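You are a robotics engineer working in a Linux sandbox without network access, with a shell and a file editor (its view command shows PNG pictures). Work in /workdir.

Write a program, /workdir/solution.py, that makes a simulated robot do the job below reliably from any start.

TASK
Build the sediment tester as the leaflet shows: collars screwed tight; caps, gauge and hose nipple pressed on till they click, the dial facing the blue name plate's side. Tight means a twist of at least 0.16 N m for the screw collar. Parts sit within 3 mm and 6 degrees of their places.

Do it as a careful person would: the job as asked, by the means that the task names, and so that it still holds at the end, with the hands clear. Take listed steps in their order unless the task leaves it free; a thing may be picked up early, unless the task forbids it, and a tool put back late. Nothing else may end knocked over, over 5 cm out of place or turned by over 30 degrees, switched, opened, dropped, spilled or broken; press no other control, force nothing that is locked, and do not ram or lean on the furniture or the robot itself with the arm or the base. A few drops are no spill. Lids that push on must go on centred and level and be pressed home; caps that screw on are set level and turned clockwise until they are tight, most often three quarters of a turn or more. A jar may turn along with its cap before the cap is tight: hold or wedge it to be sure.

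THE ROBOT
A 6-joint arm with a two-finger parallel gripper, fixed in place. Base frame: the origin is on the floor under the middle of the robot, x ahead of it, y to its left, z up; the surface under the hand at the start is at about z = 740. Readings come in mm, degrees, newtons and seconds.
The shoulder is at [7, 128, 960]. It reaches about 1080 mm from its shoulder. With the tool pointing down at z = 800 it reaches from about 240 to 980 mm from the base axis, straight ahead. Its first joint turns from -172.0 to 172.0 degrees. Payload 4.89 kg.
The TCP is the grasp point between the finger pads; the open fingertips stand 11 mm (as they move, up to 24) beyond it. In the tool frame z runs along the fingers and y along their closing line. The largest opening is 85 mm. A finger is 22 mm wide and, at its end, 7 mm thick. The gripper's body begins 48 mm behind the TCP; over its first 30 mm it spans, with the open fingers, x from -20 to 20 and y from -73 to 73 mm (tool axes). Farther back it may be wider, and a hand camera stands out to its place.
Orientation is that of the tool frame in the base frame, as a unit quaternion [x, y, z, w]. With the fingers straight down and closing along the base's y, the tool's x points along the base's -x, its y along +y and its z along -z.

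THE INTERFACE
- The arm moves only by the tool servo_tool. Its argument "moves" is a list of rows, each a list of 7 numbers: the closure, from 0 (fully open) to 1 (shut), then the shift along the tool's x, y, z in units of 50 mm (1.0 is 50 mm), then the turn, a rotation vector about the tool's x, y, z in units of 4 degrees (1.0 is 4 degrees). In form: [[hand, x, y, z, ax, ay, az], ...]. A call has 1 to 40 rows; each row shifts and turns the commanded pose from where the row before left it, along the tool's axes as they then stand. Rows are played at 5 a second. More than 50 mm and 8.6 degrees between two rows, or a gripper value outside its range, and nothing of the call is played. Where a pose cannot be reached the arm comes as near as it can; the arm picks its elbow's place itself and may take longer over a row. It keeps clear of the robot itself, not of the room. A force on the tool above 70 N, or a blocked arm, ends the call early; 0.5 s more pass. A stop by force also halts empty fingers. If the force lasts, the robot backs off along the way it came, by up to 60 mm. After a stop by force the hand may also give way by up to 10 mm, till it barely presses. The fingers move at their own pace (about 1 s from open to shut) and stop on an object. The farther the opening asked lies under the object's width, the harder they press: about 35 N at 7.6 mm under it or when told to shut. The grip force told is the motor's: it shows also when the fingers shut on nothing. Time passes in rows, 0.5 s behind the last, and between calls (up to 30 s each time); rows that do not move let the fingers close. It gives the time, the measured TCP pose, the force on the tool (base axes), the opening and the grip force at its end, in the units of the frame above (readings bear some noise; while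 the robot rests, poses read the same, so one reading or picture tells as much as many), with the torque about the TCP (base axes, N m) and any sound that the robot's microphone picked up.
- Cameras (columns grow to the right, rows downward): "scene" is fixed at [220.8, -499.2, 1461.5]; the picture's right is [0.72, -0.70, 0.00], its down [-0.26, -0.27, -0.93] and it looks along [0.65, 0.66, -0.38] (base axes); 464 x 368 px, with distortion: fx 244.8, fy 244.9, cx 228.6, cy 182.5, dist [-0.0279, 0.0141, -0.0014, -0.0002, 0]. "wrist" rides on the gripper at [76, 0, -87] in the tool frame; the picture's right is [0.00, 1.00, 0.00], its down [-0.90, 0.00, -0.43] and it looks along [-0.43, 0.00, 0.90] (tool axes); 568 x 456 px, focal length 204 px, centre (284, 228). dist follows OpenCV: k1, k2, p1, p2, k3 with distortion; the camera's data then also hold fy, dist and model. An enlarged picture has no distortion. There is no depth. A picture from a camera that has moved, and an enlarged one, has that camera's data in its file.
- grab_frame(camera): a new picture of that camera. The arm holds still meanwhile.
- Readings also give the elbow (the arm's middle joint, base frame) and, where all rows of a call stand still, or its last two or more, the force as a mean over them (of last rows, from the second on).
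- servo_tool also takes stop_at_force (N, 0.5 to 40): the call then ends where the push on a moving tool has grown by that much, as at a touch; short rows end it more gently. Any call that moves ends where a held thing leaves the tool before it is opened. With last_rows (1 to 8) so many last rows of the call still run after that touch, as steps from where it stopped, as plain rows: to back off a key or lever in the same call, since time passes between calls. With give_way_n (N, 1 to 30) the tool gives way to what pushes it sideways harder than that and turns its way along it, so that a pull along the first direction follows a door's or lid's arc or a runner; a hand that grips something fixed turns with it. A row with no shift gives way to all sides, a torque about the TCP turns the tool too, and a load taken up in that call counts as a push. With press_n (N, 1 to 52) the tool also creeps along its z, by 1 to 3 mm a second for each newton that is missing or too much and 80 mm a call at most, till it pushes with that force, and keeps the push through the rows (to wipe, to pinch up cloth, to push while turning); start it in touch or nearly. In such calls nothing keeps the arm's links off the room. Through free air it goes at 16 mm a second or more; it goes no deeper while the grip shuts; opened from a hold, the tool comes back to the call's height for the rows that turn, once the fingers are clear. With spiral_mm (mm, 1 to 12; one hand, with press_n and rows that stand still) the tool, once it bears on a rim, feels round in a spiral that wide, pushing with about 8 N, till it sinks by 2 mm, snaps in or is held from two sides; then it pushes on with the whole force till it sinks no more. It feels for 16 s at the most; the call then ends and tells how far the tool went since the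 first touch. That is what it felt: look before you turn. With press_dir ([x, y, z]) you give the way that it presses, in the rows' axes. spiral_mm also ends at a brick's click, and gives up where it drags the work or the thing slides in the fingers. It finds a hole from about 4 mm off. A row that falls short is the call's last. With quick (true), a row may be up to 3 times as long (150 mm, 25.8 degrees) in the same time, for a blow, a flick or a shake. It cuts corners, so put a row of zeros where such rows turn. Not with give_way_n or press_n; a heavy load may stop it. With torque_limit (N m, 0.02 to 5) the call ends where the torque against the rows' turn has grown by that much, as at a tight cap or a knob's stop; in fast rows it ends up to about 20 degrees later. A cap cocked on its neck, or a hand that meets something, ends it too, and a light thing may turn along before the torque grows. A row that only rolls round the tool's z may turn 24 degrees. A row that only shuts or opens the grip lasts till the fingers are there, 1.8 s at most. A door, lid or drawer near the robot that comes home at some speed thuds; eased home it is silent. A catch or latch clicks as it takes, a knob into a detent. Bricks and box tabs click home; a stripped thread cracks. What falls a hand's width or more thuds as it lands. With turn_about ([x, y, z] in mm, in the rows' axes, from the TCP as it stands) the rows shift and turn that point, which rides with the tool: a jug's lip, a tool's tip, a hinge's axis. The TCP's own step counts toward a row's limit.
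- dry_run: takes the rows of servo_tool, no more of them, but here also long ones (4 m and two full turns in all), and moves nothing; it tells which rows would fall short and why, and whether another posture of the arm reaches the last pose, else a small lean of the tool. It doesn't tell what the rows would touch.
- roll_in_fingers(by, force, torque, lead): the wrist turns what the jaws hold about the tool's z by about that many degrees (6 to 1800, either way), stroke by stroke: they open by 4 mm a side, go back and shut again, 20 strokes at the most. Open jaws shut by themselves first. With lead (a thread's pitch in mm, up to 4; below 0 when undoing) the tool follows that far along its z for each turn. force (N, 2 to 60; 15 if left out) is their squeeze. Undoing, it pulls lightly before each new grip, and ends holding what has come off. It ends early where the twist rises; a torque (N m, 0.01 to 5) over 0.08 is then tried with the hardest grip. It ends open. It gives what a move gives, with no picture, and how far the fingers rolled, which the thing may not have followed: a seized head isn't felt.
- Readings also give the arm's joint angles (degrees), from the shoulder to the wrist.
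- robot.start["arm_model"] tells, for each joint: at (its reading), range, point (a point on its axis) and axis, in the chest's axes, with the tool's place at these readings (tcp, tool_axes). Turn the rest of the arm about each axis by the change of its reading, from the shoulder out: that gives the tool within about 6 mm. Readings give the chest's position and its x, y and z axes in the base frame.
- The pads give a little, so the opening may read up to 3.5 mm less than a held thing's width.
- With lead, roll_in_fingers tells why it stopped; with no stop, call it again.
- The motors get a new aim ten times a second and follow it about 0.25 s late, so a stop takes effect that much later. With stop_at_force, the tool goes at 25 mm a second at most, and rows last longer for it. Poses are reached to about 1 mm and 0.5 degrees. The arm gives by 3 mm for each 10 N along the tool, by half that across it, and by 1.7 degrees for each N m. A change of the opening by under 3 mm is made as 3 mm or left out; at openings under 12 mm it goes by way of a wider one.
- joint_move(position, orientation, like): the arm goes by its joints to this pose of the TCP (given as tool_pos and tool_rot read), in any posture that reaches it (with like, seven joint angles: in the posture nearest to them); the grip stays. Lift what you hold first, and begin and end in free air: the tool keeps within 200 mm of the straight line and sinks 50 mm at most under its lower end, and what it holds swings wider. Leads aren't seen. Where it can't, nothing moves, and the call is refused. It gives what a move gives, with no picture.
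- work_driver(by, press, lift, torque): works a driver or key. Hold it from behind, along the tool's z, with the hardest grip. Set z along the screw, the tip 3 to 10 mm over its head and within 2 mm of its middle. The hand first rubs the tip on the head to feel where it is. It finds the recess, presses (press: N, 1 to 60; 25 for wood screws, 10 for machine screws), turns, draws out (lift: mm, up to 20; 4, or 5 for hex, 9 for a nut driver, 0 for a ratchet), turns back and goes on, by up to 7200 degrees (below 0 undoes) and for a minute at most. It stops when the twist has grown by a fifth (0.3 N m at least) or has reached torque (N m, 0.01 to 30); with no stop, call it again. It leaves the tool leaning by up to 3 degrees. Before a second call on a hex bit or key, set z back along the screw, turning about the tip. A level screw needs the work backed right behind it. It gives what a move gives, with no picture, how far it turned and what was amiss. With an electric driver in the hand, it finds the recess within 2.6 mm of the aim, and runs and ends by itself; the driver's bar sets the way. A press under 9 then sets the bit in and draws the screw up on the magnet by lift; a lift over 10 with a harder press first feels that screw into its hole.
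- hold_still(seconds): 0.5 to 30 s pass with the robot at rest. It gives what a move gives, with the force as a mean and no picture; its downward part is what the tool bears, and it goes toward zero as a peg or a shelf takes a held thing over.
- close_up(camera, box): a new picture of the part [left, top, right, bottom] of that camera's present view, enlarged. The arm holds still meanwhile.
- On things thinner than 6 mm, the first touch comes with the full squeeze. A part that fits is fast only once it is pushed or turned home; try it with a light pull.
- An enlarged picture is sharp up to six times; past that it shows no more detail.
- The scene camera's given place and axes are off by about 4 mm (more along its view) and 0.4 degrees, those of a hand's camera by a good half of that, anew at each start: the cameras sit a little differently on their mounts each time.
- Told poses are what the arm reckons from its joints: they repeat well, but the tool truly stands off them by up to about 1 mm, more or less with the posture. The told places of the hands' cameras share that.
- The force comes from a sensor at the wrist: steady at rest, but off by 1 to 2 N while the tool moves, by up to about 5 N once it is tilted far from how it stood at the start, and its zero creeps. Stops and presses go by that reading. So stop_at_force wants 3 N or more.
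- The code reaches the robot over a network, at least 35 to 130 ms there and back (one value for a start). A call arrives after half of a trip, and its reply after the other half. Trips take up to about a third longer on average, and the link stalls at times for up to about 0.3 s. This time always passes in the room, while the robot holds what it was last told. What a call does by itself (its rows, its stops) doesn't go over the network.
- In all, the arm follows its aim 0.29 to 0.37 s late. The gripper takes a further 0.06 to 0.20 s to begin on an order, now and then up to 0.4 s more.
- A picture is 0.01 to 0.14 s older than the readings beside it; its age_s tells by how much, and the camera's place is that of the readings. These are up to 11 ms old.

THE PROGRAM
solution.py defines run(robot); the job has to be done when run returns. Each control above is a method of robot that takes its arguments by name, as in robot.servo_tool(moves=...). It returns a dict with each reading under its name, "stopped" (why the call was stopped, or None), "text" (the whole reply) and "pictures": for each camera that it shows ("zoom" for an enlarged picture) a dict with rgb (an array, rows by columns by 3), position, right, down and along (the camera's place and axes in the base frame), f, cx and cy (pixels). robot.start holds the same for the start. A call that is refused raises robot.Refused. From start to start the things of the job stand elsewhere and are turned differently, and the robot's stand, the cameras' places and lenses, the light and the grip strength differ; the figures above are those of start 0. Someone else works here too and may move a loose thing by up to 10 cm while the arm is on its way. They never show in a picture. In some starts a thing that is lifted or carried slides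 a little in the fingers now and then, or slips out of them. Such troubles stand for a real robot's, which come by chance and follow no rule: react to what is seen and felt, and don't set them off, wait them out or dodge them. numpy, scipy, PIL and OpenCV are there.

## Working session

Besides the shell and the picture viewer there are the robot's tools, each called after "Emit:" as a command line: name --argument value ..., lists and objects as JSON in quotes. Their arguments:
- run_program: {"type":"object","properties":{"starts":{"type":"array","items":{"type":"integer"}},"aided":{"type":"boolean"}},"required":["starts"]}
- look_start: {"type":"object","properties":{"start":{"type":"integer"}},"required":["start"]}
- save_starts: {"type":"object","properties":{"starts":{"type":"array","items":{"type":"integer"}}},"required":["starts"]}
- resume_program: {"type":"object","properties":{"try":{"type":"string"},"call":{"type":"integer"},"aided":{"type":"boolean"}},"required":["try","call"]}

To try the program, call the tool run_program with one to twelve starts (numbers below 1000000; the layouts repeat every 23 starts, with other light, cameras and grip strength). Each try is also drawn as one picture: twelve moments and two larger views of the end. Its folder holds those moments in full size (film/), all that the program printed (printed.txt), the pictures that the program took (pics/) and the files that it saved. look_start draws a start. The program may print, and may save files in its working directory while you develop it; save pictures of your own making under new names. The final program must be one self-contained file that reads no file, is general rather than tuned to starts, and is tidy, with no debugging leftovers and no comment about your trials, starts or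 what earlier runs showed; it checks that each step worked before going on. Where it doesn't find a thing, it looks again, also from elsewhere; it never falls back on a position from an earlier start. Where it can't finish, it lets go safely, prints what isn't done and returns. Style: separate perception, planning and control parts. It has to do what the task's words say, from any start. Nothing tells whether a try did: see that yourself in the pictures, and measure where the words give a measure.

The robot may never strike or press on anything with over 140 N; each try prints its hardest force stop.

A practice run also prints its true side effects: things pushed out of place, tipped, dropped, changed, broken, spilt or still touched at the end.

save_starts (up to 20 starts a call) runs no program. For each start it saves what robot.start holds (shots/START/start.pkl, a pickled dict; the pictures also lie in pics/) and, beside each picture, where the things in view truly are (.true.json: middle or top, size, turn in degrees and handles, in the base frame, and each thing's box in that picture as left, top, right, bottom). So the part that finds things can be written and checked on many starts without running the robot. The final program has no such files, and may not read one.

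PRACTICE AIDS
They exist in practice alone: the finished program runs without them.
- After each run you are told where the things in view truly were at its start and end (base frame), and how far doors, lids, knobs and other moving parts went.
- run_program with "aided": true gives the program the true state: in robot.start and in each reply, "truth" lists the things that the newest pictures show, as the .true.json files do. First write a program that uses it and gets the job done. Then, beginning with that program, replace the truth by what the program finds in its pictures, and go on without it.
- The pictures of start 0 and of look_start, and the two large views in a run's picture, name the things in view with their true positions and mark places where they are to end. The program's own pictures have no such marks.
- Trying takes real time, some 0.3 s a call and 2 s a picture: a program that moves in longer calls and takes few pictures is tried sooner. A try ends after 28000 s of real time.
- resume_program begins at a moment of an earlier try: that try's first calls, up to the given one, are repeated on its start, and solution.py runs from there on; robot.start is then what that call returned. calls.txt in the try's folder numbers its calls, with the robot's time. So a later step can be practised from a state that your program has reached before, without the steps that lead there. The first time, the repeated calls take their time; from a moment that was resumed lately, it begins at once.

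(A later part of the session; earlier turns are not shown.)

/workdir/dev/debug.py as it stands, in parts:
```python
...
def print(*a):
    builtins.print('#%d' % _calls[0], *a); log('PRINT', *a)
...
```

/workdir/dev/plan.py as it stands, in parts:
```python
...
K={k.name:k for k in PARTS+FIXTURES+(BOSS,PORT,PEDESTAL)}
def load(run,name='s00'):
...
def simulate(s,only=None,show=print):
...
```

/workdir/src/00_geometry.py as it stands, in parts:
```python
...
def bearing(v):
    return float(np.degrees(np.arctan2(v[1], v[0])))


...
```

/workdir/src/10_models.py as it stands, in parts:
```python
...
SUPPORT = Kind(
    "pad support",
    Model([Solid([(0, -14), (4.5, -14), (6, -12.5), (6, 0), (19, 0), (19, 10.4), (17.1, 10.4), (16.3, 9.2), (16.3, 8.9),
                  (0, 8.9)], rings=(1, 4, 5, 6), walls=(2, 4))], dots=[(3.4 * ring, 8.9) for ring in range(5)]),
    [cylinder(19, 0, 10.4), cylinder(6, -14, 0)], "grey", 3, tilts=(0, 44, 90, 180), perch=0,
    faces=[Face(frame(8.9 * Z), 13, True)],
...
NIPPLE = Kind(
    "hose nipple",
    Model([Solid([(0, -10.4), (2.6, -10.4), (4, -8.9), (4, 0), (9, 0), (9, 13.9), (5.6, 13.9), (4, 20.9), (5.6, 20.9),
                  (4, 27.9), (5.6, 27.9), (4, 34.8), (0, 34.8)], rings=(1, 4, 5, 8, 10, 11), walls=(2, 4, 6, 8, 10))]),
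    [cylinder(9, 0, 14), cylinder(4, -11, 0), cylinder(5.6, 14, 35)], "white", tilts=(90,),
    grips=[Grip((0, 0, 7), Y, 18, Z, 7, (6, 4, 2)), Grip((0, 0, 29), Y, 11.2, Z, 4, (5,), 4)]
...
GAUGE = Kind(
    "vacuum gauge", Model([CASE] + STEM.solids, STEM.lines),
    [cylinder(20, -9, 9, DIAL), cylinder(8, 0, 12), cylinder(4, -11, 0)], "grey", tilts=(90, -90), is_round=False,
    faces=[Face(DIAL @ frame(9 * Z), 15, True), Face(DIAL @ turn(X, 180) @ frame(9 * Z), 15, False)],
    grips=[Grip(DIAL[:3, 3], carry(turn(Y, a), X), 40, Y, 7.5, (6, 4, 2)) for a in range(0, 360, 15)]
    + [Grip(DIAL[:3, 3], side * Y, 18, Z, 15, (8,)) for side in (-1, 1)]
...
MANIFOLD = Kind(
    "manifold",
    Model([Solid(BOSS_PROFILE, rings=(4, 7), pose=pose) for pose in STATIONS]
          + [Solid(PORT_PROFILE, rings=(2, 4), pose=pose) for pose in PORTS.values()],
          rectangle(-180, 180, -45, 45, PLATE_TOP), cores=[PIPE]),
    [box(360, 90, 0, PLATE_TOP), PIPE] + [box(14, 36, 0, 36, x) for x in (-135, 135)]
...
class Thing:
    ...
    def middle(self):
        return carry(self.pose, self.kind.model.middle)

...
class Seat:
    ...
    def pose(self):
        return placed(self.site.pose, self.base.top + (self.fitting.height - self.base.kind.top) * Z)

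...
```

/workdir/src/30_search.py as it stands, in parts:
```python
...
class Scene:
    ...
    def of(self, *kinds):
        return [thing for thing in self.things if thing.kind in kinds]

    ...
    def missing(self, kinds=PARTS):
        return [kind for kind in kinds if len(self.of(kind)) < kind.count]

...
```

```bash
cd /workdir && cat > /tmp/chk.py <<'E'
import sys; sys.path.insert(0,'/workdir/dev')
from plan import *
for n in range(9,21):
    s,d=load('043_start%d'%n,'s00')
    print(n,'wary',d['wary'],'bench %.1f'%s.bench,'missing',[k.name for k in s.missing()],'|',' '.join('%s%s t%.0f'%(t.kind.name[-5:],t.middle.round().astype(int),t.tilt) for t in s.of(SUPPORT,GAUGE,NIPPLE)), 'up' if s.of(GAUGE)[0].pose[2,1]<0 else 'down')
E
python3 /tmp/chk.py
```

```text
9 wary False bench 739.6 missing [] | pport[599 472 758] t0 pport[578 564 752] t45 pport[420 662 752] t0 ipple[839   4 748] t90 gauge[788  19 748] t91 down
10 wary False bench 740.6 missing [] | pport[462 569 758] t0 pport[414 616 759] t0 pport[401 707 753] t45 ipple[653  85 750] t90 gauge[750  -8 749] t91 down
11 wary False bench 740.1 missing [] | pport[534 456 758] t0 pport[497 515 758] t0 pport[442 637 752] t46 ipple[752 -55 749] t90 gauge[693 -37 749] t91 down
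12 wary False bench 741.1 missing [] | pport[538 620 758] t0 pport[512 682 760] t0 pport[486 745 760] t0 ipple[789 137 750] t90 gauge[701 167 751] t91 down
13 wary False bench 740.0 missing [] | pport[528 612 758] t0 pport[480 660 758] t0 pport[391 792 752] t0 ipple[808  52 749] t90 gauge[851  17 749] t90 down
14 wary False bench 740.2 missing [] | pport[402 569 758] t0 pport[406 652 753] t44 pport[343 748 753] t0 gauge[632  38 748] t91 ipple[614  89 749] t91 down
15 wary False bench 740.4 missing [] | pport[571 461 758] t0 pport[606 403 758] t0 pport[445 610 753] t0 ipple[ 823 -116  750] t90 gauge[ 865 -143  749] t91 down
16 wary False bench 739.8 missing [] | pport[563 526 752] t45 gauge[705  43 748] t88 pport[483 558 758] t0 pport[477 669 752] t45 ipple[809 -37 749] t90 down
17 wary False bench 739.5 missing [] | pport[538 463 758] t0 pport[489 510 758] t0 pport[449 621 757] t0 ipple[725 -40 748] t90 gauge[ 797 -120  749] t91 down
18 wary False bench 739.7 missing [] | pport[526 516 752] t45 gauge[689 100 748] t91 pport[442 523 758] t0 pport[355 657 752] t0 ipple[729 -38 748] t91 down
19 wary False bench 740.3 missing [] | pport[444 492 758] t0 pport[398 542 759] t0 pport[274 665 753] t0 ipple[639  16 749] t90 gauge[779 -60 749] t91 down
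20 wary False bench 740.4 missing [] | pport[527 506 752] t45 pport[421 581 759] t0 pport[298 679 753] t0 ipple[712 -54 749] t90 gauge[684  43 748] t91 down
```

```bash
cd /workdir && cat > dev/simall.py <<'E'
import sys; sys.path.insert(0,'/workdir/dev')
from plan import *
from multiprocessing import Pool
RUNS={**{n:'041_start%d'%n for n in range(1,9)},**{n:'043_start%d'%n for n in range(9,21)}}
only=[K[k] for k in K if k.split()[-1] in sys.argv[1].split(',')]
def one(n):
    s,d=load(RUNS[n]+'/'*0 if n!=1 else '041_start1','s00'); out=[]
    ok=simulate(s,only,lambda *a: out.append(' '.join(a)))
    m=s.of(MANIFOLD)[0]
    return 'start %d %s manifold %s yaw %.0f\n  '%(n,'OK' if ok else 'FAIL',m.middle[:2].round(),bearing(m.pose[:3,0]))+'\n  '.join(out)
with Pool(2) as p:
    for t in p.imap(one,[int(a) for a in sys.argv[2:]] or list(RUNS)): print(t,flush=True)
E
OMP_NUM_THREADS=1 python3 dev/simall.py gauge,nipple 2>&1 | sed 's/vacuum //; s/hose //; s/  */ /g; s/\[ /[/g'
```

```text
start 1 OK manifold [728. 234.] yaw -135
 16s gauge [773. 7. 749.] tilt 87 park c8.6 H [-22. 16. 16.] [0.9 -0.5 0.1] | lean 11 roll 93 open 45 c 2.6 | lean 7 roll 21 open 54 c 4.1
 0s gauge [678. -53. 749.] tilt 90 seat c19.9 H [10. 8. 47.] [-0.5 -0.3 -0.8] | lean 60 roll 160 open 54 c 8.9 | lean 33 roll -147 open 49 c 9.0
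 2s nipple [828. -35. 748.] tilt 90 park c12.1 H [-29. -0. 19.] [1. -0. 0.] | lean 0 roll 22 open 16 c 3.0 | lean 0 roll -8 open 25 c 4.1
 2s nipple [678. -53. 749.] tilt 90 seat c17.2 H [-16. -0. 39.] [0.7 0. -0.7] | lean 45 roll -8 open 25 c 8.2 | lean 45 roll 35 open 25 c 3.3
start 2 OK manifold [560. 347.] yaw 57
 1s gauge [671. 16. 749.] tilt 90 seat c12.9 H [19. -8. 39.] [-0.8 0.3 -0.6] | lean 37 roll 47 open 54 c 3.1 | lean 54 roll 58 open 54 c 7.8
 3s nipple [626. 46. 749.] tilt 90 park c6.1 H [-7. -0. 22.] [1. -0. 0.] | lean 0 roll 73 open 32 c 0.9 | lean 0 roll -44 open 32 c 4.4
 1s nipple [640. 192. 749.] tilt 90 seat c14.5 H [-1. -0. 27.] [-0.6 0. -0.8] | lean 52 roll 131 open 32 c 5.2 | lean 38 roll 70 open 32 c 7.3
start 3 OK manifold [732. 298.] yaw -109
 9s gauge [726. 70. 749.] tilt 88 port c20.7 H [-22. -0. 34.] [0.9 0. -0.5] | lean 28 roll 11 open 45 c 6.0 | lean 60 roll -146 open 45 c 11.0
 0s gauge [783. 448. 818.] tilt 0 seat c4.1 H [0. -0. 48.] [-0. 0. -1.] | lean 0 roll -49 open 32 c 0.7 | lean 0 roll 131 open 32 c 1.0
 2s nipple [874. -37. 749.] tilt 91 park c5.6 H [-7. 0. 22.] [1. 0. -0.] | lean 1 roll -94 open 32 c 1.0 | lean 0 roll -3 open 32 c 3.8
 1s nipple [735. -20. 749.] tilt 90 seat c17.2 H [-16. -0. 39.] [0.7 0. -0.7] | lean 45 roll -3 open 25 c 8.2 | lean 45 roll 20 open 25 c 3.2
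start 4 OK manifold [685. 212.] yaw 0
 11s gauge [813. -2. 748.] tilt 93 park c10.1 H [-27. 22. 23.] [0.7 -0.7 -0.1] | lean 9 roll 6 open 45 c 3.6 | lean 7 roll 29 open 54 c 4.6
 0s gauge [676. 53. 748.] tilt 90 seat c13.8 H [14. -0. 45.] [-0.6 0. -0.8] | lean 52 roll 163 open 54 c 5.3 | lean 38 roll 111 open 49 c 6.6
 2s nipple [755. -40. 748.] tilt 92 park c5.9 H [7. -0. 22.] [-1. -0. 0.] | lean 2 roll -6 open 32 c 0.9 | lean 0 roll 160 open 32 c 4.3
 1s nipple [670. 27. 748.] tilt 90 seat c14.8 H [-1. -0. 27.] [-0.6 0. -0.8] | lean 52 roll 161 open 32 c 5.3 | lean 37 roll -98 open 32 c 7.4
start 5 FAIL manifold [699. 362.] yaw -130
 0s gauge [842. 2. 748.] tilt 89 seat c18.2 H [-11. -22. 36.] [0.5 0.7 -0.5] | lean 45 roll -1 open 54 c 7.6 | lean 60 roll 6 open 49 c 8.6
 0s NONE
start 6 FAIL manifold [657. 372.] yaw 31
 0s gauge [791. 120. 749.] tilt 90 seat c13.2 H [14. 8. 44.] [-0.6 -0.3 -0.8] | lean 52 roll 116 open 54 c 5.7 | lean 40 roll -132 open 54 c 5.6
 2s nipple [882. -21. 749.] tilt 89 park c12.1 H [-5. 12. 15.] [-0. -1. -0.] | lean 1 roll -33 open 60 c 1.6 | lean 0 roll 76 open 60 c 4.4
 2s nipple [674. 84. 749.] tilt 90 park c5.4 H [-7. -0. 22.] [1. -0. 0.] | lean 0 roll -15 open 32 c 0.8 | lean 0 roll -15 open 32 c 3.8
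 2s nipple [674. 84. 749.] tilt 90 park c5.4 H [-7. -0. 22.] [1. -0. 0.] | lean 0 roll -15 open 32 c 0.8 | lean 0 roll -15 open 32 c 3.8
 2s nipple [674. 84. 749.] tilt 90 park c5.4 H [-7. -0. 22.] [1. -0. 0.] | lean 0 roll -15 open 32 c 0.8 | lean 0 roll -15 open 32 c 3.8
 2s nipple [674. 84. 749.] tilt 90 park c5.4 H [-7. -0. 22.] [1. -0. 0.] | lean 0 roll -15 open 32 c 0.8 | lean 0 roll -15 open 32 c 3.8
start 7 OK manifold [711. 361.] yaw -36
 9s gauge [782. -1. 749.] tilt 89 park c9.8 H [27. -22. 26.] [-0.7 0.7 -0.2] | lean 15 roll 114 open 45 c 2.9 | lean 15 roll -135 open 54 c 5.0
 0s gauge [702. -16. 749.] tilt 90 seat c15.6 H [9. -16. 44.] [-0.4 0.5 -0.7] | lean 60 roll -158 open 54 c 6.6 | lean 41 roll 163 open 54 c 7.1
 1s nipple [753. 148. 748.] tilt 89 seat c13.7 H [-1. -0. 28.] [-0.5 0. -0.9] | lean 59 roll 148 open 32 c 6.5 | lean 30 roll -65 open 32 c 5.2
start 8 FAIL manifold [688. 339.] yaw 103
 0s NONE
 1s nipple [827. 14. 749.] tilt 89 seat c13.7 H [-1. -0. 28.] [-0.5 0. -0.9] | lean 59 roll 162 open 32 c 6.5 | lean 30 roll 34 open 32 c 5.1
start 9 FAIL manifold [712. 319.] yaw 31
 1s gauge [788. 19. 748.] tilt 91 seat c13.2 H [14. -8. 44.] [-0.6 0.3 -0.8] | lean 53 roll -150 open 54 c 5.9 | lean 40 roll 85 open 54 c 5.4
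 2s nipple [839. 4. 748.] tilt 90 park c6.8 H [-2. 0. 20.] [1. 0. -0.] | lean 0 roll 90 open 32 c 1.4 | lean 0 roll -16 open 32 c 4.0
 2s nipple [673. 63. 749.] tilt 90 park c5.4 H [-7. 0. 22.] [1. 0. -0.] | lean 0 roll -17 open 32 c 0.8 | lean 0 roll -15 open 32 c 3.8
 2s nipple [660. 77. 749.] tilt 90 park c5.4 H [-7. 0. 22.] [1. 0. -0.] | lean 0 roll -15 open 32 c 0.8 | lean 0 roll -15 open 32 c 3.8
 2s nipple [660. 77. 749.] tilt 90 park c5.4 H [-7. 0. 22.] [1. 0. -0.] | lean 0 roll -15 open 32 c 0.8 | lean 0 roll -15 open 32 c 3.8
 2s nipple [660. 77. 749.] tilt 90 park c5.4 H [-7. 0. 22.] [1. 0. -0.] | lean 0 roll -15 open 32 c 0.8 | lean 0 roll -15 open 32 c 3.8
start 10 OK manifold [669. 381.] yaw 139
 10s gauge [750. -8. 749.] tilt 91 park c9.3 H [-22. 16. 16.] [0.9 -0.5 0.1] | lean 7 roll 90 open 45 c 2.3 | lean 7 roll 6 open 54 c 5.0
 0s gauge [679. -5. 750.] tilt 90 seat c13.1 H [17. -0. 42.] [-0.7 0. -0.7] | lean 45 roll 155 open 54 c 4.3 | lean 45 roll -39 open 49 c 6.9
 2s nipple [653. 85. 750.] tilt 90 seat c14.4 H [-1. -0. 27.] [-0.6 0. -0.8] | lean 52 roll -76 open 32 c 5.2 | lean 38 roll -1 open 32 c 7.2
start 11 OK manifold [662. 225.] yaw 14
 0s gauge [693. -37. 749.] tilt 91 seat c13.2 H [17. -8. 42.] [-0.7 0.3 -0.7] | lean 46 roll 126 open 54 c 4.5 | lean 47 roll 112 open 54 c 6.7
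 1s nipple [752. -55. 749.] tilt 90 seat c17.0 H [-16. -0. 39.] [0.7 0. -0.7] | lean 45 roll 4 open 25 c 8.0 | lean 45 roll 49 open 25 c 3.3
start 12 OK manifold [736. 437.] yaw -69
 6s gauge [701. 167. 751.] tilt 91 port c16.4 H [17. -8. 42.] [-0.7 0.3 -0.7] | lean 46 roll 4 open 54 c 4.2 | lean 47 roll 65 open 54 c 10.3
 1s gauge [680. 584. 819.] tilt 0 seat c4.0 H [0. -0. 48.] [-0. 0. -1.] | lean 0 roll -32 open 32 c 0.7 | lean 0 roll 103 open 32 c 0.8
 2s nipple [789. 137. 750.] tilt 90 park c5.7 H [-7. -0. 22.] [1. -0. 0.] | lean 0 roll 105 open 32 c 1.1 | lean 0 roll -2 open 32 c 3.8
 1s nipple [639. 218. 750.] tilt 90 seat c17.2 H [-16. -0. 39.] [0.7 0. -0.7] | lean 45 roll -2 open 25 c 8.2 | lean 45 roll 45 open 25 c 3.3
start 13 OK manifold [657. 376.] yaw -50
 5s gauge [851. 17. 749.] tilt 90 port c18.6 H [27. -8. 35.] [-0.8 0.3 -0.5] | lean 30 roll 90 open 54 c 4.6 | lean 61 roll 42 open 54 c 12.8
 1s gauge [556. 497. 818.] tilt 0 seat c4.0 H [0. -0. 48.] [-0. 0. -1.] | lean 0 roll -51 open 32 c 0.8 | lean 0 roll 84 open 32 c 0.8
 2s nipple [808. 52. 749.] tilt 90 seat c14.8 H [-1. -0. 27.] [-0.6 0. -0.8] | lean 53 roll 165 open 32 c 5.5 | lean 37 roll -32 open 32 c 7.2
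start 14 OK manifold [556. 352.] yaw 150
 1s gauge [632. 38. 748.] tilt 91 seat c13.4 H [17. -8. 42.] [-0.7 0.3 -0.7] | lean 46 roll -92 open 54 c 4.9 | lean 47 roll -54 open 54 c 6.5
 3s nipple [614. 89. 749.] tilt 91 park c7.1 H [-7. 0. 21.] [1. -0. 0.1] | lean 7 roll -65 open 32 c 1.1 | lean 8 roll -64 open 32 c 5.1
 2s nipple [652. -43. 749.] tilt 90 park c5.7 H [-7. 0. 22.] [1. 0. -0.] | lean 0 roll -67 open 32 c 0.9 | lean 0 roll -7 open 32 c 4.1
 1s nipple [652. -43. 749.] tilt 90 seat c17.2 H [-16. -0. 39.] [0.7 0. -0.7] | lean 45 roll -8 open 25 c 8.2 | lean 45 roll -22 open 25 c 3.2
start 15 OK manifold [736. 234.] yaw 82
 0s gauge [865. -143. 749.] tilt 91 seat c15.7 H [22. -8. 35.] [-0.8 0.3 -0.5] | lean 31 roll 60 open 45 c 4.5 | lean 61 roll 13 open 49 c 9.2
 2s nipple [823. -116. 750.] tilt 90 park c6.2 H [-7. 0. 22.] [1. 0. -0.] | lean 0 roll -141 open 27 c 1.6 | lean 0 roll -7 open 32 c 3.8
 1s nipple [688. -51. 749.] tilt 90 seat c17.5 H [-16. -0. 39.] [0.7 0. -0.7] | lean 45 roll -7 open 25 c 8.2 | lean 45 roll -116 open 25 c 3.5
start 16 OK manifold [668. 291.] yaw -97
 7s gauge [705. 43. 748.] tilt 88 port c17.8 H [17. 16. 37.] [-0.7 -0.5 -0.5] | lean 36 roll -155 open 54 c 3.4 | lean 58 roll 18 open 49 c 12.4
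 0s gauge [687. 448. 818.] tilt 0 seat c4.0 H [0. -0. 48.] [-0. 0. -1.] | lean 0 roll -58 open 32 c 0.7 | lean 0 roll 122 open 32 c 0.9
 2s nipple [809. -37. 749.] tilt 90 park c5.8 H [-7. -0. 22.] [1. -0. 0.] | lean 0 roll 159 open 32 c 1.3 | lean 0 roll -8 open 32 c 3.8
 1s nipple [665. -54. 749.] tilt 90 seat c17.2 H [-16. -0. 39.] [0.7 0. -0.7] | lean 45 roll -8 open 25 c 8.2 | lean 45 roll 12 open 25 c 3.2
start 17 OK manifold [715. 297.] yaw -62
 4s gauge [797. -120. 749.] tilt 91 port c17.5 H [22. -8. 35.] [-0.8 0.3 -0.5] | lean 30 roll 20 open 54 c 2.8 | lean 61 roll 46 open 54 c 12.8
 0s gauge [642. 436. 818.] tilt 0 seat c4.0 H [0. -0. 48.] [-0. 0. -1.] | lean 0 roll -46 open 32 c 0.8 | lean 0 roll 89 open 32 c 0.8
 1s nipple [725. -40. 748.] tilt 90 seat c15.2 H [-1. -0. 27.] [-0.6 0. -0.8] | lean 52 roll -53 open 23 c 5.9 | lean 37 roll -27 open 32 c 7.2
start 18 OK manifold [699. 331.] yaw -52
 6s gauge [689. 100. 748.] tilt 91 port c17.1 H [17. 8. 42.] [-0.7 -0.3 -0.7] | lean 46 roll -26 open 54 c 4.7 | lean 47 roll -15 open 54 c 10.5
 0s gauge [602. 456. 818.] tilt 0 seat c4.0 H [0. -0. 48.] [-0. 0. -1.] | lean 0 roll 81 open 32 c 0.8 | lean 0 roll -99 open 32 c 0.8
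 2s nipple [729. -38. 748.] tilt 91 park c13.4 H [-5. 12. 15.] [0. -1. -0.] | lean 1 roll -38 open 54 c 2.9 | lean 0 roll 76 open 60 c 4.4
 2s nipple [660. -131. 749.] tilt 90 seat c14.6 H [-1. -0. 27.] [-0.6 0. -0.8] | lean 52 roll 166 open 32 c 5.4 | lean 37 roll -34 open 32 c 7.2
start 19 FAIL manifold [631. 313.] yaw -90
 11s NONE
 3s nipple [639. 16. 749.] tilt 90 park c5.6 H [-7. -0. 22.] [1. -0. 0.] | lean 0 roll 63 open 32 c 0.9 | lean 0 roll -7 open 32 c 4.0
 1s nipple [670. -49. 749.] tilt 90 seat c17.2 H [-16. -0. 39.] [0.7 0. -0.7] | lean 45 roll -8 open 25 c 8.2 | lean 45 roll 9 open 25 c 3.2
start 20 OK manifold [608. 302.] yaw 104
 1s gauge [684. 43. 748.] tilt 91 seat c14.4 H [19. -8. 39.] [-0.8 0.3 -0.6] | lean 38 roll 67 open 54 c 4.6 | lean 54 roll -4 open 54 c 7.8
 2s nipple [712. -54. 749.] tilt 90 park c6.0 H [-7. -0. 22.] [1. -0. 0.] | lean 0 roll -144 open 32 c 1.2 | lean 0 roll -5 open 32 c 4.0
 1s nipple [636. -16. 749.] tilt 90 seat c17.3 H [-16. -0. 39.] [0.7 0. -0.7] | lean 45 roll -5 open 25 c 8.2 | lean 45 roll -67 open 25 c 3.3
```

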